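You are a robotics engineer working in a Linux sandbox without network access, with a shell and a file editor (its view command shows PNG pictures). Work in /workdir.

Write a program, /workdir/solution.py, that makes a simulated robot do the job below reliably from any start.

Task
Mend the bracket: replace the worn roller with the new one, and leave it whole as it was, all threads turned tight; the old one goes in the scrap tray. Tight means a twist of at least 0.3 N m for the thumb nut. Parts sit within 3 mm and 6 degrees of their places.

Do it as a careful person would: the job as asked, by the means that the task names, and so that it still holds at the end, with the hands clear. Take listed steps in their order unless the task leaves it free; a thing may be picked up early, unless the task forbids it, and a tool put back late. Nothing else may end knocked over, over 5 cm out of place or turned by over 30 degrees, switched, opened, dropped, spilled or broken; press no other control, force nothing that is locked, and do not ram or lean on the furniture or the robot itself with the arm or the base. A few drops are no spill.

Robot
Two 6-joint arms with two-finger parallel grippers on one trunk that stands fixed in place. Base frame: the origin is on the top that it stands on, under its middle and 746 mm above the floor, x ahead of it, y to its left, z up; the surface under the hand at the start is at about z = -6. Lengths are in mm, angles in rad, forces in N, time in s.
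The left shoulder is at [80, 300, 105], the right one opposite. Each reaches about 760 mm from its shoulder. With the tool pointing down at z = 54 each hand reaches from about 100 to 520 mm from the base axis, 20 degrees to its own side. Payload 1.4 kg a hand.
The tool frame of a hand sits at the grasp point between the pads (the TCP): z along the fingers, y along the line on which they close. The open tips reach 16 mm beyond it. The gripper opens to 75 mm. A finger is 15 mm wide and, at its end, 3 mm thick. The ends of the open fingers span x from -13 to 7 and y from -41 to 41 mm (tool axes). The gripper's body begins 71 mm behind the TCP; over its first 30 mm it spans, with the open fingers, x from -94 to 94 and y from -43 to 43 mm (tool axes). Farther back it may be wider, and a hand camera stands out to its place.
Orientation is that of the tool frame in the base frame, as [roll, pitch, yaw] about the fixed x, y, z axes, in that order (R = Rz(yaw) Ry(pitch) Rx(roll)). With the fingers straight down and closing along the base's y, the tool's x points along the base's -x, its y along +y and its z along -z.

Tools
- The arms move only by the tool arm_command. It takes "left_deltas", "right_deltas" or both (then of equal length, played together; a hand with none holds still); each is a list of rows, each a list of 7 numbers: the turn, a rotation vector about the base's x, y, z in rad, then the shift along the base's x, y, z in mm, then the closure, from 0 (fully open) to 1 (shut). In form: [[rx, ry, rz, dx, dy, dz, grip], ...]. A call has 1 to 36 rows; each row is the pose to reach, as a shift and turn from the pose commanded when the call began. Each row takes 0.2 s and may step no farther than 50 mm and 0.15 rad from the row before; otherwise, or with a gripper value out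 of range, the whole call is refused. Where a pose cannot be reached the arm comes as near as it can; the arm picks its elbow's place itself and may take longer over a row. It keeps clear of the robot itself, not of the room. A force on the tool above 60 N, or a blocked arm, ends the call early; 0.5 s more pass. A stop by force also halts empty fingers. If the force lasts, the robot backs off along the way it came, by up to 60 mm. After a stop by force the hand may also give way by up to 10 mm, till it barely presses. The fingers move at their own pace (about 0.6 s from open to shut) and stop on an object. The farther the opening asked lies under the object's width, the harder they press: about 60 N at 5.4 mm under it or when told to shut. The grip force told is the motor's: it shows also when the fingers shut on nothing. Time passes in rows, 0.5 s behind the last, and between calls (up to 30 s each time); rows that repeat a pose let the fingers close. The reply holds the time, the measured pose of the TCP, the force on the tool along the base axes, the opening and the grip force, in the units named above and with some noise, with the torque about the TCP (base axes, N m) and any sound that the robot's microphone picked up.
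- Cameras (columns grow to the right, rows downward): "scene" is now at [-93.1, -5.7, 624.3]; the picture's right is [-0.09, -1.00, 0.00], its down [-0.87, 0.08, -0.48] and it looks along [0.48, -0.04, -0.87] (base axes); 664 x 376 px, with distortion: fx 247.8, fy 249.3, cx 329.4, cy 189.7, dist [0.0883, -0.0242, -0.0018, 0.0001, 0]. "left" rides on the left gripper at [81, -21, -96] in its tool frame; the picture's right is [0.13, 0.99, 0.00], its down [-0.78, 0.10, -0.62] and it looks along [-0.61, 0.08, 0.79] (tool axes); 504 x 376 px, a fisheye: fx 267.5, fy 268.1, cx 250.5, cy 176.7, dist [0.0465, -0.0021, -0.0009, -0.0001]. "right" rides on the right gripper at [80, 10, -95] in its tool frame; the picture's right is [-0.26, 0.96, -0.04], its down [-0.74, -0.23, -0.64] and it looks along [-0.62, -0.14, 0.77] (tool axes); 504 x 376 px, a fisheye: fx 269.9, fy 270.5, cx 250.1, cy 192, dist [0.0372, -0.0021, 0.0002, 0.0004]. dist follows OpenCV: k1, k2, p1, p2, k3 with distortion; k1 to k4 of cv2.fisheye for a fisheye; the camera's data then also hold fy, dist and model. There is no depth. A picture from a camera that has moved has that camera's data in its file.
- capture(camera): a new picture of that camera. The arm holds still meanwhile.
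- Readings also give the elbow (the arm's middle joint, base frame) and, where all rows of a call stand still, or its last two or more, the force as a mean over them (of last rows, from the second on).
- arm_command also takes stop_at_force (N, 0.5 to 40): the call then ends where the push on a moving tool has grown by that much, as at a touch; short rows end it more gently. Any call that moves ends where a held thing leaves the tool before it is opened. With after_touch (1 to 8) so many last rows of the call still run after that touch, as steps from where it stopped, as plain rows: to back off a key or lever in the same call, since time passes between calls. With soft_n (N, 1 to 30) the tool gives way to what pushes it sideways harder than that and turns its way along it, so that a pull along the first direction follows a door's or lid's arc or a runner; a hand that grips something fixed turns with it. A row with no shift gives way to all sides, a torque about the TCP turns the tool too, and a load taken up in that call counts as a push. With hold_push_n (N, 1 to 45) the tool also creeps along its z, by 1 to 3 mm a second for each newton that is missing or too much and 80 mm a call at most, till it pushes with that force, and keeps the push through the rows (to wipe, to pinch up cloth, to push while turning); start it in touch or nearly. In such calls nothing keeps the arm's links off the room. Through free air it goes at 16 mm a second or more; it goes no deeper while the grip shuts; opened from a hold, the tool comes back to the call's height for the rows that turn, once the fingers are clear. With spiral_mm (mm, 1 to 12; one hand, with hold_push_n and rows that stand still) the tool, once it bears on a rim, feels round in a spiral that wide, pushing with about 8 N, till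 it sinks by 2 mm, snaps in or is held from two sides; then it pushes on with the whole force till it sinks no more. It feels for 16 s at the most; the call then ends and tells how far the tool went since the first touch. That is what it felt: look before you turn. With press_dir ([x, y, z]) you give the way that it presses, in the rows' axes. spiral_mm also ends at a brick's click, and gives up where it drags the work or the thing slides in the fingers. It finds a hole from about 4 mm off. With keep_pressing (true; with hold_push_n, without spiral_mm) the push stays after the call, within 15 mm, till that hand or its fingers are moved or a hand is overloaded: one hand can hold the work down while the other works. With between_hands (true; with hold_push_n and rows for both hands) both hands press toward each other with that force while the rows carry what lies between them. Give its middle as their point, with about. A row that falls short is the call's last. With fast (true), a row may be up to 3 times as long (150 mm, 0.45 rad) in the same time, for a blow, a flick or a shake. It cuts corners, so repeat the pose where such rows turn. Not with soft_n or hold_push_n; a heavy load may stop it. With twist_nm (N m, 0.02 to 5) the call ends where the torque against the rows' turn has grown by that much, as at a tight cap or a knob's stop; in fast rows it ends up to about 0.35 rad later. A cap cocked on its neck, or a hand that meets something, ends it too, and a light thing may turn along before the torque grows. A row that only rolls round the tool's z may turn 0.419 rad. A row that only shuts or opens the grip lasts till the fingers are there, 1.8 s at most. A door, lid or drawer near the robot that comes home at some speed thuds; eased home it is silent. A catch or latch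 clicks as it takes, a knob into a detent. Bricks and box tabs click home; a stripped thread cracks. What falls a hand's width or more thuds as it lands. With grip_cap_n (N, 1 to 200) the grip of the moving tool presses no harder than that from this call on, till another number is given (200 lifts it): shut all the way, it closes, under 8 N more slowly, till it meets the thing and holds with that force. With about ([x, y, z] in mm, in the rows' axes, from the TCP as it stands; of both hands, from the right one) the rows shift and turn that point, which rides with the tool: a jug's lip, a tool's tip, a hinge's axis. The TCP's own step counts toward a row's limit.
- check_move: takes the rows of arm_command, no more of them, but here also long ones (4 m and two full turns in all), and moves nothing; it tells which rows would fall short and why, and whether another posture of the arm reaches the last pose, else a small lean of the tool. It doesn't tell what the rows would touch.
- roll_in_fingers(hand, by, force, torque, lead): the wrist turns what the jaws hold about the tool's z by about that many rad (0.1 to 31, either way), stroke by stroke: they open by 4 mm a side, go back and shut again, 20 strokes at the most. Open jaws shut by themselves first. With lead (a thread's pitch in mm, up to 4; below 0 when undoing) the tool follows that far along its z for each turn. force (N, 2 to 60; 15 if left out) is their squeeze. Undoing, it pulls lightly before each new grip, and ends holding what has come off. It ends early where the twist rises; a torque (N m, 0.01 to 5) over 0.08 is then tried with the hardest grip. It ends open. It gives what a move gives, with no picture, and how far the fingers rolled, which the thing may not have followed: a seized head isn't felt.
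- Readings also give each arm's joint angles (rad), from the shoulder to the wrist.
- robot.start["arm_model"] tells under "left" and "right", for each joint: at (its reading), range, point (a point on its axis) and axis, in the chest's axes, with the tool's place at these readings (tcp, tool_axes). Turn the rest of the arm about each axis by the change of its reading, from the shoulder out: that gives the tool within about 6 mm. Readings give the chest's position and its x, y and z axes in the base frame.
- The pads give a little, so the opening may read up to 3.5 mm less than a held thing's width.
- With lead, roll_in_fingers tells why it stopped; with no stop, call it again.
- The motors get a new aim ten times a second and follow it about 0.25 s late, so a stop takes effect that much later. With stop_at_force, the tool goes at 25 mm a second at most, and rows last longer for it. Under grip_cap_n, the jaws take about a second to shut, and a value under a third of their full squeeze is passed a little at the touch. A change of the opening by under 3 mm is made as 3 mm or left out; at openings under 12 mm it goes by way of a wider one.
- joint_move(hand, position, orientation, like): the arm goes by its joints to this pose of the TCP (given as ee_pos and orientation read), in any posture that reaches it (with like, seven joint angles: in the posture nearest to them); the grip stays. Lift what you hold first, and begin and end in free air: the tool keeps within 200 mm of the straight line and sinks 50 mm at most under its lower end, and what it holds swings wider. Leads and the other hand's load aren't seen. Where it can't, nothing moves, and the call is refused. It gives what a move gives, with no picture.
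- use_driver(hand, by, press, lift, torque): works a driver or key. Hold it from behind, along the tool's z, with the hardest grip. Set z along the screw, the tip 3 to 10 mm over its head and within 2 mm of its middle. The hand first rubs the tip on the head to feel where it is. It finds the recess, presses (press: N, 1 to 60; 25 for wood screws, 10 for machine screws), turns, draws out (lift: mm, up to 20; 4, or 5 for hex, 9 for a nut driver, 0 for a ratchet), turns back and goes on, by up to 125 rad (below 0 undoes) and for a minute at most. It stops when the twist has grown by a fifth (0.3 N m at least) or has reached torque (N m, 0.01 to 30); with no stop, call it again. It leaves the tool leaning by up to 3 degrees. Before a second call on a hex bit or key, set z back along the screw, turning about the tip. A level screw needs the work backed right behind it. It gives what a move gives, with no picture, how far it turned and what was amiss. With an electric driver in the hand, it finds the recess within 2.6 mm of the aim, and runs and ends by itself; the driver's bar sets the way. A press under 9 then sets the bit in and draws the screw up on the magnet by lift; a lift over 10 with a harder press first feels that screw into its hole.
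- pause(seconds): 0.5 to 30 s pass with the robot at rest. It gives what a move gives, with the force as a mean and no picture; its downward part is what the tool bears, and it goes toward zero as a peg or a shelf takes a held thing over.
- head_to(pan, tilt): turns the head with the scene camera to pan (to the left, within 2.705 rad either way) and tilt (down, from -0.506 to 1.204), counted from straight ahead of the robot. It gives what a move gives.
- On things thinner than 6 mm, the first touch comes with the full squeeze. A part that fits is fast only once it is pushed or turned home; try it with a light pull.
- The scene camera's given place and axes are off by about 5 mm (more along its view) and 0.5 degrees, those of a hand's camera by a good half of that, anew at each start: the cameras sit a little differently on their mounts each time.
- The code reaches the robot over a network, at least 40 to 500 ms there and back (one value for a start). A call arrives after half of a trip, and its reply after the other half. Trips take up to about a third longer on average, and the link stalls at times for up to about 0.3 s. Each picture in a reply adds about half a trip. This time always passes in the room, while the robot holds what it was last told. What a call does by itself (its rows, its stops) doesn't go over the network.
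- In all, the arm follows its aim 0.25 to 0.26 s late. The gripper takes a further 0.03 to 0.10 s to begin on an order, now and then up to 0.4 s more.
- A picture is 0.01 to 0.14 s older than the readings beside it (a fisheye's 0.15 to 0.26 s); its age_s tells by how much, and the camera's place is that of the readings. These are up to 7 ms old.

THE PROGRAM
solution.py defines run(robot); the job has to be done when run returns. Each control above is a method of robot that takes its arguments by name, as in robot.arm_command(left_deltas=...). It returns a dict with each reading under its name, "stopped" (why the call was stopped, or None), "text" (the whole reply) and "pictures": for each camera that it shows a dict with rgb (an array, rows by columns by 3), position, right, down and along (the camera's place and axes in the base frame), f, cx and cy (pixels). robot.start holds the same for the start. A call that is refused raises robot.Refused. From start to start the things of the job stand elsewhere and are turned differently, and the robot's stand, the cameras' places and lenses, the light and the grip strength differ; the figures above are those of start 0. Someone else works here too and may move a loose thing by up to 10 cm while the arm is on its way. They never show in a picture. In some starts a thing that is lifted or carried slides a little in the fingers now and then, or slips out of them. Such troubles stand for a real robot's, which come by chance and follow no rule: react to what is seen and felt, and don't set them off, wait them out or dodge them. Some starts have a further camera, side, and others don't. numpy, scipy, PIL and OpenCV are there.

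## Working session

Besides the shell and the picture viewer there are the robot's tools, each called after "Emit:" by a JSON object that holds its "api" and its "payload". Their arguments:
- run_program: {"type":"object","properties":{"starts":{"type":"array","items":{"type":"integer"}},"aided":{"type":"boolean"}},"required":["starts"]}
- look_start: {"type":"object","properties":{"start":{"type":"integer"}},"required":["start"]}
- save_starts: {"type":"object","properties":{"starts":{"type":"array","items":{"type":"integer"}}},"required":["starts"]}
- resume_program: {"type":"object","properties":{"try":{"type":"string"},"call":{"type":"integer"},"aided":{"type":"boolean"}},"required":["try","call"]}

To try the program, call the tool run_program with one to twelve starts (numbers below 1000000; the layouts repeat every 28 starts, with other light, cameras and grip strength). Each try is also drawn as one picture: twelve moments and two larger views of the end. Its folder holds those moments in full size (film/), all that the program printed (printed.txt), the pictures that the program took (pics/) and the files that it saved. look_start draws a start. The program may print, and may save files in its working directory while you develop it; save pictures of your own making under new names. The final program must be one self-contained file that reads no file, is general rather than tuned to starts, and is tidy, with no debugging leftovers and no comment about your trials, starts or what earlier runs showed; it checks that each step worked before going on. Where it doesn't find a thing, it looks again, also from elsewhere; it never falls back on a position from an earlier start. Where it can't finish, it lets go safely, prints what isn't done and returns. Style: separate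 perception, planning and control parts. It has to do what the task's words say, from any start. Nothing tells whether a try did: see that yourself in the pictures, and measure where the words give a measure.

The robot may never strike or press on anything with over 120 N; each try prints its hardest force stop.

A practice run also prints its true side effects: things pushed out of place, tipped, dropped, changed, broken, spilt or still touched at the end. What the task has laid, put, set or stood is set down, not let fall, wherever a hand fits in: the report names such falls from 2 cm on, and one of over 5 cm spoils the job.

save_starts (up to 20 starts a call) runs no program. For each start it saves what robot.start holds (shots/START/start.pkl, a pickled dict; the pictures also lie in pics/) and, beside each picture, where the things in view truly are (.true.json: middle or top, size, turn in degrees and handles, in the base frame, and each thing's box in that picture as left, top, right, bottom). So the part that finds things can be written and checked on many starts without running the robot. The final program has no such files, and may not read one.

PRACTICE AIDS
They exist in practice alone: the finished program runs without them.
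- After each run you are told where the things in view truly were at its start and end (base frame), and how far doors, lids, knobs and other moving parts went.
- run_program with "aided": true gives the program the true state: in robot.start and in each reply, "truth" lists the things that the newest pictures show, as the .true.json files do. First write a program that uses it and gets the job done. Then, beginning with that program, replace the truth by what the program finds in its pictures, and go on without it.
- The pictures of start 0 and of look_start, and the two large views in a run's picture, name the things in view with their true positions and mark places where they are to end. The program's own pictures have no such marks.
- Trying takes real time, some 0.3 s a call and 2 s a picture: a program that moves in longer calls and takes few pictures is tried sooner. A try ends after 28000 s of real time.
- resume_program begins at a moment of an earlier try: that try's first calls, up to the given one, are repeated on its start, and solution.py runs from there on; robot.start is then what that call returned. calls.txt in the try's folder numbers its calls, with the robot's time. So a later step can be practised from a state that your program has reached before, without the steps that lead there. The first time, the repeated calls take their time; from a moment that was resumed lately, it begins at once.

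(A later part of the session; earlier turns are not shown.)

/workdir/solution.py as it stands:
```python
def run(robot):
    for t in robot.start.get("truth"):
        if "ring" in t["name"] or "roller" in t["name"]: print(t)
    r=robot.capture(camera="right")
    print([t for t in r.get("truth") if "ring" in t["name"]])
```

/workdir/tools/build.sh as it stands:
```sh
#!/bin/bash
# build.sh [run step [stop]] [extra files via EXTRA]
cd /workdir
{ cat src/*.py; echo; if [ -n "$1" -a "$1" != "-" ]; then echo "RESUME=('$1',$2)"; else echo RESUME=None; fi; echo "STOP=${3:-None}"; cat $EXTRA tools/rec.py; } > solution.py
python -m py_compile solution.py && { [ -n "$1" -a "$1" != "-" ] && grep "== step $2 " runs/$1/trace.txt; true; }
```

```bash
cd /workdir && tools/build.sh && wc -l solution.py && cat tools/rec.py | head -80
```

```text
2386 solution.py


# ---- development only: records every call, traces, checkpoints
import pickle as _pickle, time as _time, traceback as _tb, sys as _sys
_T0=_time.time()
class _Rec:
    def __init__(s,robot): s._r=robot; s.start=robot.start; s.Refused=robot.Refused; s.log=[]; s.truth=robot.start.get('truth'); s.n=0; s.views=[]; s.t=0; s.last=robot.start
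    def __getattr__(s,name):
        def call(**kw):
            t=_time.time(); s.n+=1
            if t-_T0>5400: print('CUT OFF'); raise SystemExit
            r=getattr(s._r,name)(**kw); q=dict(r); s.truth=r.get('truth',s.truth); s.t=r.get('time',s.t); s.last=r if 'left_opening' in r else s.last
            q['pictures']={k:{**p,'rgb':cv2.imencode('.png',p['rgb'])[1]} for k,p in r.get('pictures',{}).items()}
            for p in r.get('pictures',{}).values(): p['n']=s.n
            s.log.append((name,kw,q,_time.time()-t,s.n))
            ex=[l[:230] for l in r['text'].split('\n') if not l.startswith(('left_','right_','time','chest','head','taken','stops so far','every row is in')) and 'joints allow' not in l]
            if ex: print('   #',s.n,name,ex)
            return r
        return call
_G=globals(); _J=[None]; _R=[None]
class _P(_pickle.Pickler):
    def persistent_id(s,o):
        if isinstance(o,_Rec): return 'robot'
        if isinstance(o,(Kind,type)):
            for k,v in _G.items():
                if v is o and (isinstance(o,Kind) or o.__module__==Kind.__module__): return k
class _U(_pickle.Unpickler):
    def persistent_load(s,k): return _R[0] if k=='robot' else _G[k]
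def _st(a):
    sc=_J[0].scene; B=inv(sc.calibration.bracket); T=B@a.tool; e=six_of(inv(a.goal@TO_TIPS)@a.tool@TO_TIPS)*[1,1,1,1e3,1e3,1e3]
    t=f"{a.side[0]} tips {(tips_of(T)/sc.size).round(1)} err {e.round(1)} F {_R[0].last.get(a.side+'_ft_force')} Tz {a.twist} g {_R[0].last.get(a.side+'_grip_force')} o {a.opening}"
    if a.load: P=B@sc.pose(a.load); t+=f" part {(apply(P,[(x*sc.size,0,0) for x in a.load.kind.holes])/sc.size).round(1).ravel()}"
    return t
def _trace(cls,name,after):
    f=getattr(cls,name)
    def g(*a,**k):
        r=f(*a,**k); t=after(r,*a,**k)
        if t: print(f' {_R[0].n} {name}',t)
        return r
    setattr(cls,name,g)
def _caller():
    f=_sys._getframe(); out=[]
    while f and len(out)<3:
        if f.f_code.co_name not in('g','<lambda>','_caller','follow','<genexpr>'): out.append(f.f_code.co_name)
        f=f.f_back
    return '<'.join(out)
_pi=Photo.__init__
def _init(s,picture,camera): _pi(s,picture,camera); s.n=picture.get('n',0)
Photo.__init__=_init
def _m(m,ph,model,size,doubt,others=(),good=1):
    mo=model[0][1]@nudge(m.offset)@inv(model[0][1])
    _R[0].views.append(dict(n=ph.n,tag=_caller(),camera=ph.camera,pose=mo@model[0][1],size=size,pts=ph.edges([(q,mo@p) for q,p in model],size,others)[0],blocked=np.packbits(ph.blocked)))
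    return f"[{_caller()}] n={m.count} q={m.quality:.2f} {(m.offset*[1,1,1,57,57,57]).round(1)}"
_trace(Photo,'match',_m)
_trace(Arm,'play',lambda r,a,*x,**k:f'[{_caller()}] '+_st(a))
_trace(Scene,'gauge',lambda r,s,part,ph:f'{r} '+_st(part.holder))
_trace(Scene,'spot',lambda r,s,part,ph,**k:f'{part.name} {r} '+(str(part.pose[:3,3].round(1)) if r else ''))
_at=Job.attempt; _K=[-1]
def _attempt(s,words,action):
    _J[0]=s; R=_R[0]
    if _K[0]<RESUME[1] if RESUME else False: _K[0]+=1; return True
    if STOP is not None and _K[0]>=STOP: raise SystemExit
    print(f'== step {_K[0]} {words} call {R.n} t {R.t} size {s.scene.size:.4f} bracket',s.scene.calibration.state[-3:]*[1,1,57.3]); _P(open(f'state{_K[0]}.pkl','wb')).dump((R.n,R.start,s.__dict__)); _K[0]+=1
    return _at(s,words,action)
Job.attempt=_attempt
_ji=Job.__init__
def _jinit(s,robot):
    if not RESUME: return _ji(s,robot)
    robot.n,robot.start,d=_U(open(f'/workdir/runs/{RESUME[0]}/state{RESUME[1]}.pkl','rb')).load(); _ji(s,robot); s.__dict__.update(d); s.arms[0].other,s.arms[1].other=s.arms[::-1]
Job.__init__=_jinit
_run=run
def run(robot):
    np.set_printoptions(precision=2,suppress=True,linewidth=250)
    R=_R[0]=_Rec(robot); t=_time.time(); out=_sys.stdout; _sys.stdout=open('trace.txt','w',buffering=1)
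    try: _run(R)
    except SystemExit: pass
    except Exception: print('CRASH',_tb.format_exc().replace('\n','\nCRASH '))
    finally:
        _sys.stdout=out; L=open('trace.txt').read().split('\n')
        print('\n'.join(l[:200] for l in L if l and not l.startswith((' ','==')))[-900:]); print([l[:60] for l in L if l.startswith('==')][-1:])
```

Emit:
{"api": "run_program", "payload": {"starts": [200,201,202,203,204,205,206,207,208,209,210,211]}}

```text
start 200: the program ran to its end; ended at 1626 s after 936 calls; force stops 0; side effects: none; picture: runs/027_start200/film.png
truly, at the start (base frame, mm): bracket plate middle [274.0, -145.0, 51.0], turned -50.0 degrees; new roller middle [273.0, -332.0, 10.0], turned 176.0 degrees; roller middle [332.0, -214.0, 33.0], turned -50.0 degrees; nylon spacer middle [216.0, -75.0, 58.0], turned -50.0 degrees; axle brace middle [274.0, -145.0, 73.0], turned -50.0 degrees; idler arm middle [242.0, -107.0, 90.0], turned -50.0 degrees; damping bush middle [216.0, -75.0, 86.0], turned -50.0 degrees; damping bush middle [332.0, -214.0, 86.0], turned -50.0 degrees; retaining ring middle [216.0, -75.0, 49.0], turned -50.0 degrees; retaining ring middle [332.0, -214.0, 49.0], turned -50.0 degrees; thumb nut middle [216.0, -75.0, 99.0], turned -50.0 degrees; thumb nut middle [332.0, -214.0, 100.0], turned -50.0 degrees; worn roller middle [216.0, -75.0, 33.0], turned -50.0 degrees; scrap top [452.0, 222.0, 3.0], turned -96.0 degrees; scrap tray middle [452.0, 222.0, 13.0], turned -96.0 degrees; leaflet middle [634.0, -85.0, 128.0], turned -90.0 degrees
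truly, at the end (base frame, mm): bracket plate middle [274.0, -145.0, 51.0], turned -50.0 degrees; new roller middle [216.0, -75.0, 33.0], turned -114.0 degrees; roller middle [332.0, -214.0, 33.0], turned -50.0 degrees; nylon spacer middle [216.0, -75.0, 58.0], turned -65.0 degrees; nylon spacer middle [332.0, -214.0, 58.0], turned -50.0 degrees; axle brace middle [274.0, -144.0, 73.0], turned -50.0 degrees; idler arm middle [242.0, -106.0, 90.0], turned -51.0 degrees; damping bush middle [216.0, -75.0, 86.0], turned 18.0 degrees; damping bush middle [332.0, -214.0, 86.0], turned -64.0 degrees; retaining ring middle [216.0, -76.0, 49.0], turned 25.0 degrees; retaining ring middle [332.0, -214.0, 49.0], turned -50.0 degrees; thumb nut middle [216.0, -76.0, 99.0], turned 6.0 degrees; thumb nut middle [332.0, -214.0, 100.0], turned -10.0 degrees; worn roller middle [463.0, 223.0, 14.0], turned 37.0 degrees; scrap top [452.0, 222.0, 3.0], turned -96.0 degrees; scrap tray middle [452.0, 222.0, 13.0], turned -96.0 degrees
While trying to fit the axle brace: the axle brace slipped out of the fingers
The roller is replaced and both thumb nuts are tight.
['== step 18 take the hands clear call 935 t 1622.2 size 0.948']
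real 2939 cpu 57

start 201: the program ran to its end; ended at 1748 s after 1062 calls; force stops 0; side effects: none; picture: runs/027_start201/film.png
truly, at the start (base frame, mm): bracket plate middle [421.0, -146.0, 48.0], turned -46.0 degrees; new roller middle [481.0, -370.0, 7.0], turned -109.0 degrees; roller middle [485.0, -213.0, 30.0], turned -46.0 degrees; nylon spacer middle [357.0, -79.0, 56.0], turned -46.0 degrees; axle brace middle [421.0, -146.0, 71.0], turned -46.0 degrees; idler arm middle [386.0, -110.0, 89.0], turned -46.0 degrees; damping bush middle [357.0, -79.0, 84.0], turned -46.0 degrees; damping bush middle [485.0, -213.0, 84.0], turned -46.0 degrees; retaining ring middle [357.0, -79.0, 46.0], turned -46.0 degrees; retaining ring middle [485.0, -213.0, 46.0], turned -46.0 degrees; thumb nut middle [357.0, -79.0, 98.0], turned -46.0 degrees; thumb nut middle [485.0, -213.0, 98.0], turned -46.0 degrees; worn roller middle [357.0, -79.0, 30.0], turned -46.0 degrees; scrap top [448.0, 337.0, -1.0], turned -78.0 degrees; scrap tray middle [448.0, 337.0, 9.0], turned -78.0 degrees; leaflet middle [718.0, -99.0, 131.0], turned -76.0 degrees
truly, at the end (base frame, mm): bracket plate middle [421.0, -146.0, 48.0], turned -46.0 degrees; new roller middle [357.0, -80.0, 30.0], turned -64.0 degrees; roller middle [485.0, -212.0, 30.0], turned -46.0 degrees; nylon spacer middle [358.0, -80.0, 56.0], turned -45.0 degrees; axle brace middle [421.0, -146.0, 71.0], turned -47.0 degrees; idler arm middle [387.0, -109.0, 89.0], turned -46.0 degrees; damping bush middle [358.0, -79.0, 84.0], turned -32.0 degrees; damping bush middle [484.0, -212.0, 84.0], turned -50.0 degrees; retaining ring middle [357.0, -79.0, 46.0], turned 11.0 degrees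; retaining ring middle [485.0, -213.0, 46.0], turned -46.0 degrees; thumb nut middle [357.0, -79.0, 98.0], turned -30.0 degrees; thumb nut middle [485.0, -213.0, 98.0], turned -24.0 degrees; worn roller middle [453.0, 340.0, 11.0], turned 76.0 degrees; scrap top [448.0, 337.0, -1.0], turned -78.0 degrees; scrap tray middle [448.0, 337.0, 9.0], turned -78.0 degrees
The roller is replaced and both thumb nuts are tight.
['== step 18 take the hands clear call 1061 t 1743.8 size 0.96']
real 3443 cpu 63

start 202: the program ran to its end; ended at 1551 s after 939 calls; force stops 0; side effects: none; picture: runs/027_start202/film.png
truly, at the start (base frame, mm): bracket plate middle [249.0, -76.0, 49.0], turned -46.0 degrees; new roller middle [287.0, -438.0, 8.0], turned 76.0 degrees; roller middle [312.0, -142.0, 31.0], turned -46.0 degrees; nylon spacer middle [312.0, -142.0, 57.0], turned -46.0 degrees; axle brace middle [249.0, -76.0, 72.0], turned -46.0 degrees; idler arm middle [215.0, -40.0, 89.0], turned -46.0 degrees; damping bush middle [186.0, -10.0, 85.0], turned -46.0 degrees; damping bush middle [312.0, -142.0, 85.0], turned -46.0 degrees; retaining ring middle [186.0, -10.0, 47.0], turned -46.0 degrees; retaining ring middle [312.0, -142.0, 47.0], turned -46.0 degrees; thumb nut middle [186.0, -10.0, 100.0], turned -48.0 degrees; thumb nut middle [312.0, -142.0, 100.0], turned 49.0 degrees; worn roller middle [186.0, -10.0, 31.0], turned -46.0 degrees; scrap top [392.0, 272.0, 0.0], turned -82.0 degrees; scrap tray middle [392.0, 272.0, 10.0], turned -82.0 degrees; leaflet middle [649.0, -234.0, 132.0], turned -81.0 degrees
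truly, at the end (base frame, mm): bracket plate middle [250.0, -77.0, 49.0], turned -47.0 degrees; new roller middle [187.0, -10.0, 31.0], turned 174.0 degrees; roller middle [312.0, -143.0, 31.0], turned -47.0 degrees; nylon spacer middle [187.0, -10.0, 57.0], turned -75.0 degrees; nylon spacer middle [312.0, -143.0, 57.0], turned -47.0 degrees; axle brace middle [250.0, -77.0, 72.0], turned -46.0 degrees; idler arm middle [216.0, -41.0, 89.0], turned -46.0 degrees; damping bush middle [186.0, -10.0, 85.0], turned -43.0 degrees; damping bush middle [312.0, -143.0, 85.0], turned -76.0 degrees; retaining ring middle [187.0, -11.0, 47.0], turned 83.0 degrees; retaining ring middle [312.0, -143.0, 47.0], turned -47.0 degrees; thumb nut middle [187.0, -11.0, 99.0], turned -112.0 degrees; thumb nut middle [312.0, -143.0, 99.0], turned -5.0 degrees; worn roller middle [395.0, 272.0, 12.0], turned 61.0 degrees; scrap top [392.0, 272.0, 0.0], turned -82.0 degrees; scrap tray middle [392.0, 272.0, 10.0], turned -82.0 degrees
The roller is replaced and both thumb nuts are tight.
['== step 18 take the hands clear call 938 t 1546.6 size 0.961']
real 2934 cpu 52

start 203: the program ran to its end; ended at 1760 s after 1038 calls; force stops 0; side effects: none; picture: runs/027_start203/film.png
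truly, at the start (base frame, mm): bracket plate middle [361.0, -207.0, 49.0], turned -103.0 degrees; new roller middle [277.0, -486.0, 8.0], turned 16.0 degrees; roller middle [340.0, -296.0, 31.0], turned -103.0 degrees; axle brace middle [361.0, -207.0, 71.0], turned -103.0 degrees; idler arm middle [372.0, -159.0, 89.0], turned -103.0 degrees; damping bush middle [381.0, -119.0, 84.0], turned -103.0 degrees; damping bush middle [340.0, -296.0, 84.0], turned -103.0 degrees; retaining ring middle [381.0, -118.0, 47.0], turned -103.0 degrees; retaining ring middle [340.0, -296.0, 47.0], turned -103.0 degrees; thumb nut middle [381.0, -118.0, 99.0], turned 122.0 degrees; thumb nut middle [340.0, -296.0, 98.0], turned -103.0 degrees; worn roller middle [381.0, -118.0, 31.0], turned -103.0 degrees; scrap top [493.0, 143.0, 0.0], turned -102.0 degrees; scrap tray middle [493.0, 143.0, 11.0], turned -102.0 degrees; leaflet middle [642.0, -199.0, 122.0], turned -93.0 degrees
truly, at the end (base frame, mm): bracket plate middle [361.0, -207.0, 49.0], turned -103.0 degrees; new roller middle [382.0, -118.0, 31.0], turned 83.0 degrees; roller middle [341.0, -296.0, 31.0], turned -103.0 degrees; nylon spacer middle [382.0, -118.0, 56.0], turned -160.0 degrees; nylon spacer middle [341.0, -296.0, 56.0], turned -103.0 degrees; axle brace middle [361.0, -207.0, 71.0], turned -103.0 degrees; idler arm middle [371.0, -159.0, 89.0], turned -103.0 degrees; damping bush middle [381.0, -119.0, 84.0], turned -164.0 degrees; damping bush middle [341.0, -296.0, 84.0], turned -164.0 degrees; retaining ring middle [381.0, -119.0, 47.0], turned -67.0 degrees; retaining ring middle [341.0, -296.0, 47.0], turned -103.0 degrees; thumb nut middle [381.0, -119.0, 98.0], turned -77.0 degrees;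 thumb nut middle [341.0, -296.0, 98.0], turned -103.0 degrees; worn roller middle [499.0, 145.0, 12.0], turned 46.0 degrees; scrap top [493.0, 143.0, 0.0], turned -102.0 degrees; scrap tray middle [493.0, 143.0, 11.0], turned -102.0 degrees
While trying to take off the axle brace: the axle brace slipped out of the fingers
The roller is replaced and both thumb nuts are tight.
['== step 18 take the hands clear call 1037 t 1756.6 size 0.95']
real 3322 cpu 61

start 204: the program ran to its end; ended at 1473 s after 917 calls; force stops 0; side effects: none; picture: runs/027_start204/film.png
truly, at the start (base frame, mm): bracket plate middle [389.0, -139.0, 45.0], turned -93.0 degrees; new roller middle [463.0, -453.0, 5.0], turned 162.0 degrees; roller middle [384.0, -227.0, 27.0], turned -93.0 degrees; axle brace middle [389.0, -139.0, 67.0], turned -93.0 degrees; idler arm middle [391.0, -90.0, 83.0], turned -93.0 degrees; damping bush middle [384.0, -227.0, 79.0], turned -93.0 degrees; retaining ring middle [393.0, -50.0, 43.0], turned -93.0 degrees; retaining ring middle [384.0, -227.0, 43.0], turned -93.0 degrees; thumb nut middle [393.0, -50.0, 94.0], turned 0.0 degrees; thumb nut middle [384.0, -227.0, 94.0], turned -146.0 degrees; worn roller middle [393.0, -50.0, 27.0], turned -93.0 degrees; scrap top [502.0, 270.0, -2.0], turned -79.0 degrees; scrap tray middle [502.0, 270.0, 9.0], turned -79.0 degrees; leaflet middle [642.0, -49.0, 127.0], turned -99.0 degrees; drum belt box middle [677.0, -576.0, 24.0], turned -122.0 degrees
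truly, at the end (base frame, mm): bracket plate middle [389.0, -139.0, 45.0], turned -93.0 degrees; new roller middle [394.0, -50.0, 27.0], turned -140.0 degrees; roller middle [384.0, -227.0, 27.0], turned -93.0 degrees; nylon spacer middle [393.0, -50.0, 52.0], turned -92.0 degrees; axle brace middle [389.0, -139.0, 67.0], turned -93.0 degrees; idler arm middle [392.0, -91.0, 83.0], turned -93.0 degrees; damping bush middle [393.0, -51.0, 79.0], turned -108.0 degrees; retaining ring middle [393.0, -50.0, 43.0], turned 25.0 degrees; retaining ring middle [384.0, -227.0, 43.0], turned -93.0 degrees; thumb nut middle [393.0, -50.0, 93.0], turned -72.0 degrees; thumb nut middle [384.0, -227.0, 93.0], turned -47.0 degrees; worn roller middle [517.0, 273.0, 9.0], turned 19.0 degrees; scrap top [501.0, 270.0, -2.0], turned -79.0 degrees; scrap tray middle [501.0, 270.0, 9.0], turned -79.0 degrees
The roller is replaced and both thumb nuts are tight.
['== step 18 take the hands clear call 916 t 1468.3 size 0.929']
real 2830 cpu 60

start 205: the program ran to its end; ended at 1868 s after 1115 calls; force stops 0; side effects: none; picture: runs/027_start205/film.png
truly, at the start (base frame, mm): bracket plate middle [383.0, -80.0, 54.0], turned -80.0 degrees; new roller middle [352.0, -424.0, 12.0], turned -140.0 degrees; roller middle [399.0, -174.0, 36.0], turned -80.0 degrees; nylon spacer middle [368.0, 13.0, 62.0], turned -80.0 degrees; nylon spacer middle [399.0, -174.0, 62.0], turned -80.0 degrees; axle brace middle [383.0, -80.0, 78.0], turned -80.0 degrees; idler arm middle [375.0, -29.0, 96.0], turned -80.0 degrees; damping bush middle [368.0, 13.0, 91.0], turned -80.0 degrees; damping bush middle [399.0, -174.0, 91.0], turned -80.0 degrees; retaining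 ring middle [368.0, 13.0, 52.0], turned -80.0 degrees; retaining ring middle [399.0, -174.0, 52.0], turned -80.0 degrees; thumb nut middle [368.0, 13.0, 106.0], turned -80.0 degrees; thumb nut middle [399.0, -174.0, 106.0], turned -80.0 degrees; worn roller middle [368.0, 13.0, 36.0], turned -80.0 degrees; scrap top [494.0, 228.0, 4.0], turned -70.0 degrees; scrap tray middle [494.0, 228.0, 14.0], turned -70.0 degrees
truly, at the end (base frame, mm): bracket plate middle [385.0, -80.0, 54.0], turned -80.0 degrees; new roller middle [368.0, 14.0, 36.0], turned -58.0 degrees; roller middle [401.0, -174.0, 36.0], turned -80.0 degrees; nylon spacer middle [368.0, 14.0, 62.0], turned -109.0 degrees; nylon spacer middle [401.0, -174.0, 62.0], turned -80.0 degrees; axle brace middle [385.0, -80.0, 78.0], turned -80.0 degrees; idler arm middle [375.0, -29.0, 96.0], turned -80.0 degrees; damping bush middle [367.0, 13.0, 91.0], turned -66.0 degrees; damping bush middle [402.0, -173.0, 91.0], turned -118.0 degrees; retaining ring middle [368.0, 13.0, 52.0], turned -153.0 degrees; retaining ring middle [401.0, -174.0, 52.0], turned -80.0 degrees; thumb nut middle [368.0, 13.0, 106.0], turned -141.0 degrees; thumb nut middle [401.0, -174.0, 106.0], turned -138.0 degrees; worn roller middle [510.0, 236.0, 16.0], turned 22.0 degrees; scrap top [494.0, 228.0, 4.0], turned -70.0 degrees; scrap tray middle [494.0, 228.0, 14.0], turned -70.0 degrees
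The roller is replaced and both thumb nuts are tight.
['== step 18 take the hands clear call 1114 t 1862.6 size 0.99']
real 3460 cpu 66

start 206: the program ran to its end; ended at 1828 s after 1076 calls; force stops 0; side effects: none; picture: runs/027_start206/film.png
truly, at the start (base frame, mm): bracket plate middle [427.0, -210.0, 50.0], turned -76.0 degrees; new roller middle [251.0, -198.0, 10.0], turned 155.0 degrees; roller middle [447.0, -296.0, 33.0], turned -76.0 degrees; nylon spacer middle [406.0, -125.0, 57.0], turned -76.0 degrees; nylon spacer middle [447.0, -296.0, 57.0], turned -76.0 degrees; axle brace middle [427.0, -210.0, 72.0], turned -76.0 degrees; idler arm middle [416.0, -164.0, 88.0], turned -76.0 degrees; damping bush middle [406.0, -125.0, 84.0], turned -76.0 degrees; damping bush middle [447.0, -296.0, 84.0], turned -76.0 degrees; retaining ring middle [406.0, -125.0, 48.0], turned -76.0 degrees; retaining ring middle [447.0, -296.0, 48.0], turned -76.0 degrees; thumb nut middle [406.0, -125.0, 99.0], turned 20.0 degrees; thumb nut middle [447.0, -296.0, 98.0], turned -76.0 degrees; worn roller middle [406.0, -125.0, 33.0], turned -76.0 degrees; scrap top [459.0, 283.0, 3.0], turned -108.0 degrees; scrap tray middle [459.0, 283.0, 13.0], turned -108.0 degrees
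truly, at the end (base frame, mm): bracket plate middle [428.0, -211.0, 50.0], turned -77.0 degrees; new roller middle [408.0, -126.0, 33.0], turned 155.0 degrees; roller middle [448.0, -297.0, 33.0], turned -77.0 degrees; nylon spacer middle [408.0, -125.0, 57.0], turned 172.0 degrees; nylon spacer middle [448.0, -297.0, 57.0], turned -76.0 degrees; axle brace middle [428.0, -211.0, 72.0], turned -76.0 degrees; idler arm middle [416.0, -165.0, 88.0], turned -76.0 degrees; damping bush middle [407.0, -126.0, 84.0], turned -71.0 degrees; damping bush middle [448.0, -296.0, 84.0], turned -110.0 degrees; retaining ring middle [407.0, -126.0, 48.0], turned 28.0 degrees; retaining ring middle [448.0, -297.0, 48.0], turned -77.0 degrees; thumb nut middle [407.0, -126.0, 97.0], turned -84.0 degrees; thumb nut middle [448.0, -297.0, 98.0], turned 161.0 degrees; worn roller middle [469.0, 282.0, 14.0], turned 50.0 degrees; scrap top [459.0, 283.0, 3.0], turned -108.0 degrees; scrap tray middle [459.0, 283.0, 13.0], turned -108.0 degrees
The roller is replaced and both thumb nuts are tight.
['== step 18 take the hands clear call 1075 t 1823.9 size 0.92']
real 3702 cpu 65

start 207: the program ran to its end; ended at 1757 s after 1143 calls; force stops 0; side effects: none; picture: runs/027_start207/film.png
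truly, at the start (base frame, mm): bracket plate middle [381.0, -95.0, 50.0], turned -69.0 degrees; new roller middle [253.0, -230.0, 9.0], turned -78.0 degrees; roller middle [414.0, -181.0, 32.0], turned -69.0 degrees; nylon spacer middle [347.0, -9.0, 58.0], turned -69.0 degrees; nylon spacer middle [414.0, -181.0, 58.0], turned -69.0 degrees; axle brace middle [381.0, -95.0, 73.0], turned -69.0 degrees; idler arm middle [362.0, -48.0, 90.0], turned -69.0 degrees; damping bush middle [347.0, -9.0, 86.0], turned -69.0 degrees; damping bush middle [414.0, -181.0, 86.0], turned -69.0 degrees; retaining ring middle [347.0, -9.0, 48.0], turned -69.0 degrees; retaining ring middle [414.0, -181.0, 48.0], turned -69.0 degrees; thumb nut middle [347.0, -9.0, 100.0], turned 91.0 degrees; thumb nut middle [414.0, -181.0, 100.0], turned -69.0 degrees; worn roller middle [347.0, -9.0, 32.0], turned -69.0 degrees; scrap top [413.0, 247.0, 1.0], turned -89.0 degrees; scrap tray middle [413.0, 247.0, 11.0], turned -89.0 degrees
truly, at the end (base frame, mm): bracket plate middle [384.0, -94.0, 50.0], turned -72.0 degrees; new roller middle [356.0, -6.0, 32.0], turned -57.0 degrees; roller middle [413.0, -181.0, 32.0], turned -72.0 degrees; nylon spacer middle [356.0, -6.0, 58.0], turned -43.0 degrees; nylon spacer middle [413.0, -180.0, 58.0], turned -59.0 degrees; axle brace middle [384.0, -93.0, 73.0], turned -72.0 degrees; idler arm middle [369.0, -45.0, 90.0], turned -71.0 degrees; damping bush middle [356.0, -6.0, 86.0], turned -100.0 degrees; damping bush middle [413.0, -181.0, 86.0], turned -27.0 degrees; retaining ring middle [355.0, -6.0, 48.0], turned 17.0 degrees; retaining ring middle [413.0, -181.0, 48.0], turned -72.0 degrees; thumb nut middle [355.0, -6.0, 100.0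], turned -35.0 degrees; thumb nut middle [413.0, -181.0, 100.0], turned -151.0 degrees; worn roller middle [420.0, 247.0, 13.0], turned 34.0 degrees; scrap top [413.0, 247.0, 1.0], turned -89.0 degrees; scrap tray middle [413.0, 247.0, 11.0], turned -89.0 degrees
While trying to take off the thumb nut: the hands would be in each other's way
While trying to fit the bush: the bush caught on its post
The roller is replaced and both thumb nuts are tight.
['== step 18 take the hands clear call 1142 t 1752.4 size 0.97']
real 3369 cpu 77

start 208: the program ran to its end; ended at 1740 s after 976 calls; force stops 0; side effects: none; picture: runs/027_start208/film.png
truly, at the start (base frame, mm): bracket plate middle [330.0, -195.0, 47.0], turned -71.0 degrees; new roller middle [348.0, -445.0, 6.0], turned -167.0 degrees; roller middle [359.0, -281.0, 29.0], turned -71.0 degrees; axle brace middle [330.0, -195.0, 70.0], turned -71.0 degrees; idler arm middle [314.0, -147.0, 87.0], turned -71.0 degrees; damping bush middle [300.0, -108.0, 83.0], turned -71.0 degrees; damping bush middle [359.0, -281.0, 83.0], turned -71.0 degrees; retaining ring middle [300.0, -108.0, 45.0], turned -71.0 degrees; retaining ring middle [359.0, -281.0, 45.0], turned -71.0 degrees; thumb nut middle [300.0, -108.0, 98.0], turned 15.0 degrees; thumb nut middle [359.0, -281.0, 98.0], turned 167.0 degrees; worn roller middle [300.0, -108.0, 29.0], turned -71.0 degrees; scrap top [476.0, 155.0, -1.0], turned -111.0 degrees; scrap tray middle [476.0, 155.0, 9.0], turned -111.0 degrees; leaflet middle [635.0, -314.0, 127.0], turned -104.0 degrees
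truly, at the end (base frame, mm): bracket plate middle [330.0, -195.0, 47.0], turned -71.0 degrees; new roller middle [301.0, -109.0, 29.0], turned -101.0 degrees; roller middle [359.0, -281.0, 29.0], turned -71.0 degrees; nylon spacer middle [301.0, -108.0, 55.0], turned -72.0 degrees; nylon spacer middle [359.0, -281.0, 55.0], turned -71.0 degrees; axle brace middle [330.0, -194.0, 70.0], turned -71.0 degrees; idler arm middle [314.0, -147.0, 87.0], turned -71.0 degrees; damping bush middle [301.0, -109.0, 83.0], turned -81.0 degrees; damping bush middle [359.0, -281.0, 83.0], turned -63.0 degrees; retaining ring middle [301.0, -108.0, 45.0], turned -68.0 degrees; retaining ring middle [359.0, -281.0, 45.0], turned -71.0 degrees; thumb nut middle [301.0, -108.0, 97.0], turned 177.0 degrees; thumb nut middle [359.0, -281.0, 97.0], turned -161.0 degrees; worn roller middle [487.0, 154.0, 10.0], turned 25.0 degrees; scrap top [476.0, 155.0, -1.0], turned -111.0 degrees; scrap tray middle [476.0, 155.0, 9.0], turned -111.0 degrees
While trying to fit the bush: the bush slipped out of the fingers
The roller is replaced and both thumb nuts are tight.
['== step 18 take the hands clear call 975 t 1735.6 size 0.961']
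real 3083 cpu 57

start 209: the program ran to its end; ended at 1942 s after 1026 calls; force stops 0; side effects: none; picture: runs/027_start209/film.png
truly, at the start (base frame, mm): bracket plate middle [365.0, -240.0, 44.0], turned -142.0 degrees; new roller middle [220.0, -209.0, 3.0], turned -16.0 degrees; roller middle [292.0, -297.0, 26.0], turned -142.0 degrees; axle brace middle [365.0, -240.0, 67.0], turned -142.0 degrees; idler arm middle [406.0, -208.0, 85.0], turned -142.0 degrees; damping bush middle [439.0, -183.0, 81.0], turned -142.0 degrees; damping bush middle [292.0, -297.0, 81.0], turned -142.0 degrees; retaining ring middle [292.0, -297.0, 42.0], turned -142.0 degrees; thumb nut middle [439.0, -183.0, 97.0], turned -32.0 degrees; thumb nut middle [292.0, -297.0, 96.0], turned 175.0 degrees; worn roller middle [439.0, -183.0, 26.0], turned -142.0 degrees; scrap top [542.0, 174.0, -5.0], turned -120.0 degrees; scrap tray middle [542.0, 174.0, 4.0], turned -120.0 degrees; leaflet middle [642.0, -228.0, 134.0], turned -105.0 degrees; drum belt box middle [569.0, -694.0, 31.0], turned -75.0 degrees
truly, at the end (base frame, mm): bracket plate middle [365.0, -239.0, 44.0], turned -142.0 degrees; new roller middle [438.0, -183.0, 26.0], turned -30.0 degrees; roller middle [292.0, -297.0, 26.0], turned -142.0 degrees; nylon spacer middle [438.0, -183.0, 52.0], turned -141.0 degrees; nylon spacer middle [292.0, -297.0, 52.0], turned -142.0 degrees; axle brace middle [365.0, -240.0, 67.0], turned -142.0 degrees; idler arm middle [405.0, -209.0, 85.0], turned -142.0 degrees; damping bush middle [439.0, -181.0, 80.0], turned -147.0 degrees; damping bush middle [292.0, -296.0, 81.0], turned -165.0 degrees; retaining ring middle [439.0, -182.0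, 42.0], turned -73.0 degrees; retaining ring middle [292.0, -297.0, 42.0], turned -142.0 degrees; thumb nut middle [439.0, -182.0, 95.0], turned -21.0 degrees; thumb nut middle [292.0, -297.0, 95.0], turned -170.0 degrees; worn roller middle [548.0, 174.0, 6.0], turned -37.0 degrees; scrap top [542.0, 174.0, -5.0], turned -120.0 degrees; scrap tray middle [542.0, 174.0, 4.0], turned -120.0 degrees
While trying to take off the bush: the bush slipped out of the fingers
The roller is replaced and both thumb nuts are tight.
['== step 18 take the hands clear call 1025 t 1938.0 size 0.97']
real 3651 cpu 64

start 210: the program ran to its end; ended at 1917 s after 996 calls; force stops 0; side effects: none; picture: runs/027_start210/film.png
truly, at the start (base frame, mm): bracket plate middle [419.0, -121.0, 43.0], turned -51.0 degrees; new roller middle [299.0, -294.0, 4.0], turned 73.0 degrees; roller middle [474.0, -190.0, 26.0], turned -51.0 degrees; nylon spacer middle [364.0, -52.0, 51.0], turned -51.0 degrees; nylon spacer middle [474.0, -190.0, 51.0], turned -51.0 degrees; axle brace middle [419.0, -121.0, 65.0], turned -51.0 degrees; idler arm middle [389.0, -84.0, 82.0], turned -51.0 degrees; damping bush middle [364.0, -52.0, 77.0], turned -51.0 degrees; damping bush middle [474.0, -190.0, 78.0], turned -51.0 degrees; retaining ring middle [364.0, -52.0, 41.0], turned -51.0 degrees; retaining ring middle [474.0, -190.0, 41.0], turned -51.0 degrees; thumb nut middle [364.0, -52.0, 91.0], turned -51.0 degrees; thumb nut middle [474.0, -190.0, 93.0], turned 116.0 degrees; worn roller middle [364.0, -52.0, 26.0], turned -51.0 degrees; scrap top [277.0, 208.0, -3.0], turned -72.0 degrees; scrap tray middle [277.0, 208.0, 6.0], turned -72.0 degrees
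truly, at the end (base frame, mm): bracket plate middle [419.0, -122.0, 43.0], turned -51.0 degrees; new roller middle [364.0, -53.0, 26.0], turned 144.0 degrees; roller middle [474.0, -190.0, 26.0], turned -51.0 degrees; nylon spacer middle [365.0, -53.0, 51.0], turned -80.0 degrees; axle brace middle [419.0, -121.0, 65.0], turned -52.0 degrees; idler arm middle [390.0, -84.0, 82.0], turned -51.0 degrees; damping bush middle [365.0, -52.0, 77.0], turned -44.0 degrees; damping bush middle [474.0, -191.0, 78.0], turned -43.0 degrees; retaining ring middle [365.0, -53.0, 41.0], turned 73.0 degrees; retaining ring middle [474.0, -190.0, 41.0], turned -51.0 degrees; thumb nut middle [365.0, -53.0, 91.0], turned -89.0 degrees; thumb nut middle [474.0, -190.0, 91.0], turned -5.0 degrees; worn roller middle [283.0, 207.0, 8.0], turned 37.0 degrees; scrap top [277.0, 208.0, -3.0], turned -72.0 degrees; scrap tray middle [277.0, 208.0, 6.0], turned -72.0 degrees
While trying to take off the idler arm: the idler arm slipped out of the fingers
While trying to fit the new roller: the new roller slipped out of the fingers
The roller is replaced and both thumb nuts are tight.
['== step 18 take the hands clear call 995 t 1911.7 size 0.924']
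real 3360 cpu 109

start 211: the program ran to its end; ended at 2540 s after 1303 calls; force stops 0; side effects: none; picture: runs/027_start211/film.png
truly, at the start (base frame, mm): bracket plate middle [249.0, -73.0, 46.0], turned -145.0 degrees; new roller middle [323.0, -541.0, 6.0], turned -78.0 degrees; roller middle [175.0, -124.0, 29.0], turned -145.0 degrees; axle brace middle [249.0, -73.0, 69.0], turned -145.0 degrees; idler arm middle [289.0, -45.0, 86.0], turned -145.0 degrees; damping bush middle [322.0, -22.0, 81.0], turned -145.0 degrees; damping bush middle [175.0, -124.0, 81.0], turned -145.0 degrees; retaining ring middle [322.0, -22.0, 44.0], turned -145.0 degrees; retaining ring middle [175.0, -124.0, 44.0], turned -145.0 degrees; thumb nut middle [322.0, -22.0, 97.0], turned 71.0 degrees; thumb nut middle [175.0, -124.0, 95.0], turned -145.0 degrees; worn roller middle [322.0, -22.0, 29.0], turned -145.0 degrees; scrap top [392.0, 258.0, -1.0], turned -76.0 degrees; scrap tray middle [392.0, 258.0, 9.0], turned -76.0 degrees; leaflet middle [596.0, -214.0, 125.0], turned -83.0 degrees; drum belt box middle [728.0, -522.0, 38.0], turned -48.0 degrees
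truly, at the end (base frame, mm): bracket plate middle [251.0, -77.0, 46.0], turned -144.0 degrees; new roller middle [323.0, -25.0, 29.0], turned 13.0 degrees; roller middle [179.0, -130.0, 29.0], turned -144.0 degrees; nylon spacer middle [179.0, -130.0, 54.0], turned -144.0 degrees; axle brace middle [251.0, -78.0, 69.0], turned -144.0 degrees; idler arm middle [291.0, -49.0, 85.0], turned -143.0 degrees; damping bush middle [323.0, -25.0, 81.0], turned -152.0 degrees; damping bush middle [178.0, -131.0, 81.0], turned -104.0 degrees; retaining ring middle [323.0, -24.0, 44.0], turned -147.0 degrees; retaining ring middle [179.0, -130.0, 44.0], turned -144.0 degrees; thumb nut middle [323.0, -24.0, 95.0], turned 112.0 degrees; thumb nut middle [179.0, -130.0, 95.0], turned 126.0 degrees; worn roller middle [399.0, 259.0, 10.0], turned -21.0 degrees; scrap top [392.0, 258.0, -1.0], turned -76.0 degrees; scrap tray middle [392.0, 258.0, 9.0], turned -76.0 degrees; leaflet middle [604.0, -210.0, 125.0], turned -85.0 degrees
While trying to take off the spacer: the spacer slipped out of the fingers
While trying to take off the spacer: the spacer isn't where it was seen
While trying to take off the spacer: the spacer can't be found
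While trying to take off the spacer: the spacer is out of reach
While trying to take off the retaining ring: the retaining ring slipped out of the fingers
While trying to fit the axle brace: the axle brace caught on its post
The roller is replaced and both thumb nuts are tight.
['== step 18 take the hands clear call 1302 t 2535.6 size 0.93']
real 3836 cpu 324
```

```bash
cd /workdir && ls runs | tail -14 && ls runs/027_start211 runs/027_start211/film && grep -n "^==\|^While" runs/027_start211/trace.txt | cut -c1-150 && grep -n "   #" runs/027_start211/trace.txt | cut -c1-220 | head -60
```

```text
025_start60
026_start60
027_start200
027_start201
027_start202
027_start203
027_start204
027_start205
027_start206
027_start207
027_start208
027_start209
027_start210
027_start211
runs/027_start211:
calls.txt
film
film.png
log.pkl
pics
printed.txt
solution.py
state-1.pkl
state0.pkl
state1.pkl
state10.pkl
state11.pkl
state12.pkl
state13.pkl
state14.pkl
state15.pkl
state16.pkl
state17.pkl
state18.pkl
state2.pkl
state3.pkl
state4.pkl
state5.pkl
state6.pkl
state7.pkl
state8.pkl
state9.pkl
trace.txt
views.pkl

runs/027_start211/film:
00_0s.png
01_79s.png
02_141s.png
03_292s.png
04_564s.png
05_765s.png
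06_977s.png
07_1106s.png
08_1483s.png
09_2027s.png
10_2250s.png
11_2540s.png
1:== step -1 find the things call 0 t 0 size 0.9600 bracket [0. 0. 0.]
42:== step 0 take off the thumb nut call 23 t 39.8 size 0.9402 bracket [ 252.95  -72.68 -145.99]
123:== step 1 take off the thumb nut call 105 t 220.6 size 0.9425 bracket [ 254.78  -76.79 -146.16]
224:== step 2 take off the bush call 207 t 433.9 size 0.9407 bracket [ 253.55  -74.53 -145.57]
246:== step 3 take off the bush call 228 t 466.9 size 0.9407 bracket [ 253.94  -75.   -145.72]
268:== step 4 take off the idler arm call 251 t 499.2 size 0.9406 bracket [ 254.25  -74.87 -145.73]
295:== step 5 take off the axle brace call 277 t 537.4 size 0.9405 bracket [ 254.08  -74.75 -145.54]
319:== step 6 take off the spacer call 300 t 574.0 size 0.9404 bracket [ 254.18  -74.47 -145.56]
332:While trying to take off the spacer: the spacer slipped out of the fingers
926:While trying to take off the spacer: the spacer isn't where it was seen
1725:While trying to take off the spacer: the spacer can't be found
2154:While trying to take off the spacer: the spacer is out of reach
2433:== step 7 take off the retaining ring call 598 t 1282.7 size 0.9404 bracket [ 254.32  -75.54 -145.76]
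2466:While trying to take off the retaining ring: the retaining ring slipped out of the fingers
2508:== step 8 scrap the worn roller call 674 t 1427.2 size 0.9402 bracket [ 255.03  -74.43 -145.85]
2561:== step 9 fit the new roller call 728 t 1513.1 size 0.9402 bracket [ 255.33  -74.81 -145.94]
2625:== step 10 fit the retaining ring call 765 t 1573.4 size 0.9402 bracket [ 254.57  -74.96 -145.91]
2689:== step 11 fit the spacer call 813 t 1645.0 size 0.9403 bracket [ 254.29  -74.87 -145.85]
2731:== step 12 fit the axle brace call 847 t 1703.5 size 0.9403 bracket [ 254.33  -74.88 -145.86]
2862:While trying to fit the axle brace: the axle brace caught on its post
2914:== step 13 fit the idler arm call 947 t 1862.0 size 0.9402 bracket [ 256.6   -79.04 -143.98]
2952:== step 14 fit the bush call 977 t 1905.0 size 0.9399 bracket [ 256.23  -79.12 -143.85]
2994:== step 15 fit the bush call 1010 t 1955.4 size 0.9396 bracket [ 256.9   -79.63 -143.99]
3032:== step 16 fit the thumb nut call 1038 t 2002.3 size 0.9397 bracket [ 256.28  -79.29 -143.76]
3167:== step 17 fit the thumb nut call 1169 t 2267.5 size 0.9392 bracket [ 255.27  -78.66 -144.24]
3306:== step 18 take the hands clear call 1302 t 2535.6 size 0.9391 bracket [ 256.6   -77.66 -143.18]
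54:   # 37 arm_command ["left hand out of reach, approached as far as the arm can: row 9 (row 9: the arm would meet the robot's body; short by 8.0 mm and 0.035 rad)"]
130:   # 113 arm_command ['left hand out of reach, approached as far as the arm can: row 2 (row 2: joint 4 at its end (1 is at the shoulder); short by 5.0 mm and 0.0 rad)']
330:   # 313 arm_command ['heard: thud', 'stopped in row 27 (right hand): the held thing left the tool; the commanded pose is now the measured one']
2405:   # 572 check_move ["right hand would fall short: row 5, 6 (row 5: the arm would meet the robot's body; short by 21.0 mm and 0.0 rad; no clear posture reaches the last pose from here; it does with the tool turned b
2406:   # 573 check_move ["right hand would fall short: row 6 (row 6: the arm would meet the robot's body; short by 19.0 mm and 0.0 rad; no clear posture reaches the last pose from here; it does with the tool turned by [
2407:   # 574 check_move ["right hand would fall short: row 5, 6 (row 5: the arm would meet the robot's body; short by 16.0 mm and 0.0 rad; no clear posture reaches the last pose from here; it does with the tool turned b
2408:   # 575 check_move ["right hand would fall short: row 6 (row 6: the arm would meet the robot's body; short by 19.0 mm and 0.0 rad; no clear posture reaches the last pose from here; it does with the tool turned by [
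2409:   # 576 check_move ["right hand would fall short: row 5, 6 (row 5: the arm would meet the robot's body; short by 33.0 mm and 0.0 rad; no clear posture reaches the last pose from here; it does with the tool turned b
2410:   # 577 check_move ["right hand would fall short: row 6 (row 6: the arm would meet the robot's body; short by 34.0 mm and 0.0 rad; no clear posture reaches the last pose from here; it does with the tool turned by [
2459:   # 626 arm_command ['heard: pop', 'stopped in row 2 (right hand): the held thing left the tool; the commanded pose is now the measured one']
2673:   # 807 arm_command ['heard: snap']
2813:   # 861 check_move ["right hand would fall short: row 7 (row 7: the arm would meet the robot's body; short by 19.0 mm and 0.0 rad; no clear posture reaches the last pose from here; it does with the tool turned by [
2814:   # 862 check_move ["right hand would fall short: row 7 (row 7: the arm would meet the robot's body; short by 24.0 mm and 0.0 rad; no clear posture reaches the last pose from here; it does with the tool turned by [
2815:   # 863 check_move ["right hand would fall short: row 7 (row 7: the arm would meet the robot's body; short by 9.0 mm and 0.0 rad; no clear posture reaches the last pose from here; it does with the tool turned by [0
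2816:   # 864 check_move ["right hand would fall short: row 7 (row 7: the arm would meet the robot's body; short by 28.0 mm and 0.0 rad; no clear posture reaches the last pose from here; it does with the tool turned by [
2817:   # 865 check_move ["right hand would fall short: row 7 (row 7: the arm would meet the robot's body; short by 30.0 mm and 0.0 rad; no clear posture reaches the last pose from here; it does with the tool turned by [
2818:   # 866 check_move ["right hand would fall short: row 7 (row 7: the arm would meet the robot's body; short by 33.0 mm and 0.0 rad; no clear posture reaches the last pose from here; it does with the tool turned by [
2819:   # 867 check_move ["right hand would fall short: row 7 (row 7: the arm would meet the robot's body; short by 35.0 mm and 0.0 rad; no clear posture reaches the last pose from here; it does with the tool turned by [
2820:   # 868 check_move ["right hand would fall short: row 8 (row 8: the arm would meet the robot's body; short by 36.0 mm and 0.0 rad; no clear posture reaches the last pose from here; it does with the tool turned by [
2821:   # 869 check_move ["right hand would fall short: row 7 (row 7: the arm would meet the robot's body; short by 19.0 mm and 0.0 rad; no clear posture reaches the last pose from here; it does with the tool turned by [
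2822:   # 870 check_move ["right hand would fall short: row 7 (row 7: the arm would meet the robot's body; short by 24.0 mm and 0.0 rad; no clear posture reaches the last pose from here; it does with the tool turned by [
2823:   # 871 check_move ["right hand would fall short: row 7 (row 7: the arm would meet the robot's body; short by 9.0 mm and 0.0 rad; no clear posture reaches the last pose from here; it does with the tool turned by [0
2824:   # 872 check_move ["right hand would fall short: row 5, 6 (row 5: the arm would meet the robot's body; short by 44.0 mm and 0.0 rad; no clear posture reaches the last pose from here; it does with the tool turned b
2825:   # 873 check_move ["right hand would fall short: row 7 (row 7: the arm would meet the robot's body; short by 28.0 mm and 0.0 rad; no clear posture reaches the last pose from here; it does with the tool turned by [
2826:   # 874 check_move ["right hand would fall short: row 7 (row 7: the arm would meet the robot's body; short by 30.0 mm and 0.0 rad; no clear posture reaches the last pose from here; it does with the tool turned by [
2963:   # 987 arm_command ['stopped in row 1 (right hand): the held thing left the tool; the commanded pose is now the measured one']
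3130:   # 1135 arm_command ['stopped in row 17 (right hand): the torque grew by the amount asked; the commanded pose is now the measured one']
3180:   # 1181 check_move ['right hand would fall short: row 12, 13, 14, 15, 16, 17, 18, 19, 20, 21, 22, 23, 24, 25, 26, 27 (row 12: the arm would meet the other arm; short by 86.0 mm and 0.105 rad; another posture of th
3181:   # 1182 check_move ['right hand would fall short: row 12, 13, 14, 15, 16, 17, 18, 19, 20, 21, 22, 23, 24, 25, 26, 27 (row 12: the arm would meet the other arm; short by 88.0 mm and 0.052 rad; another posture of th
3182:   # 1183 check_move ['right hand would fall short: row 13, 14, 15, 16, 17, 18, 19, 20, 21, 22, 23, 24, 25, 26, 27, 28 (row 13: the arm would meet the other arm; short by 89.0 mm and 0.035 rad; another posture of th
3191:   # 1194 arm_command ["left hand out of reach, approached as far as the arm can: row 6 (row 6: the arm would meet the robot's body; short by 13.0 mm and 0.035 rad)"]
3270:   # 1270 arm_command ['stopped in row 30 (right hand): the torque grew by the amount asked; the commanded pose is now the measured one']
3272:   # 1271 arm_command ["left hand out of reach, approached as far as the arm can: row 6 (row 6: the arm would meet the robot's body; short by 12.0 mm and 0.035 rad)"]
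```

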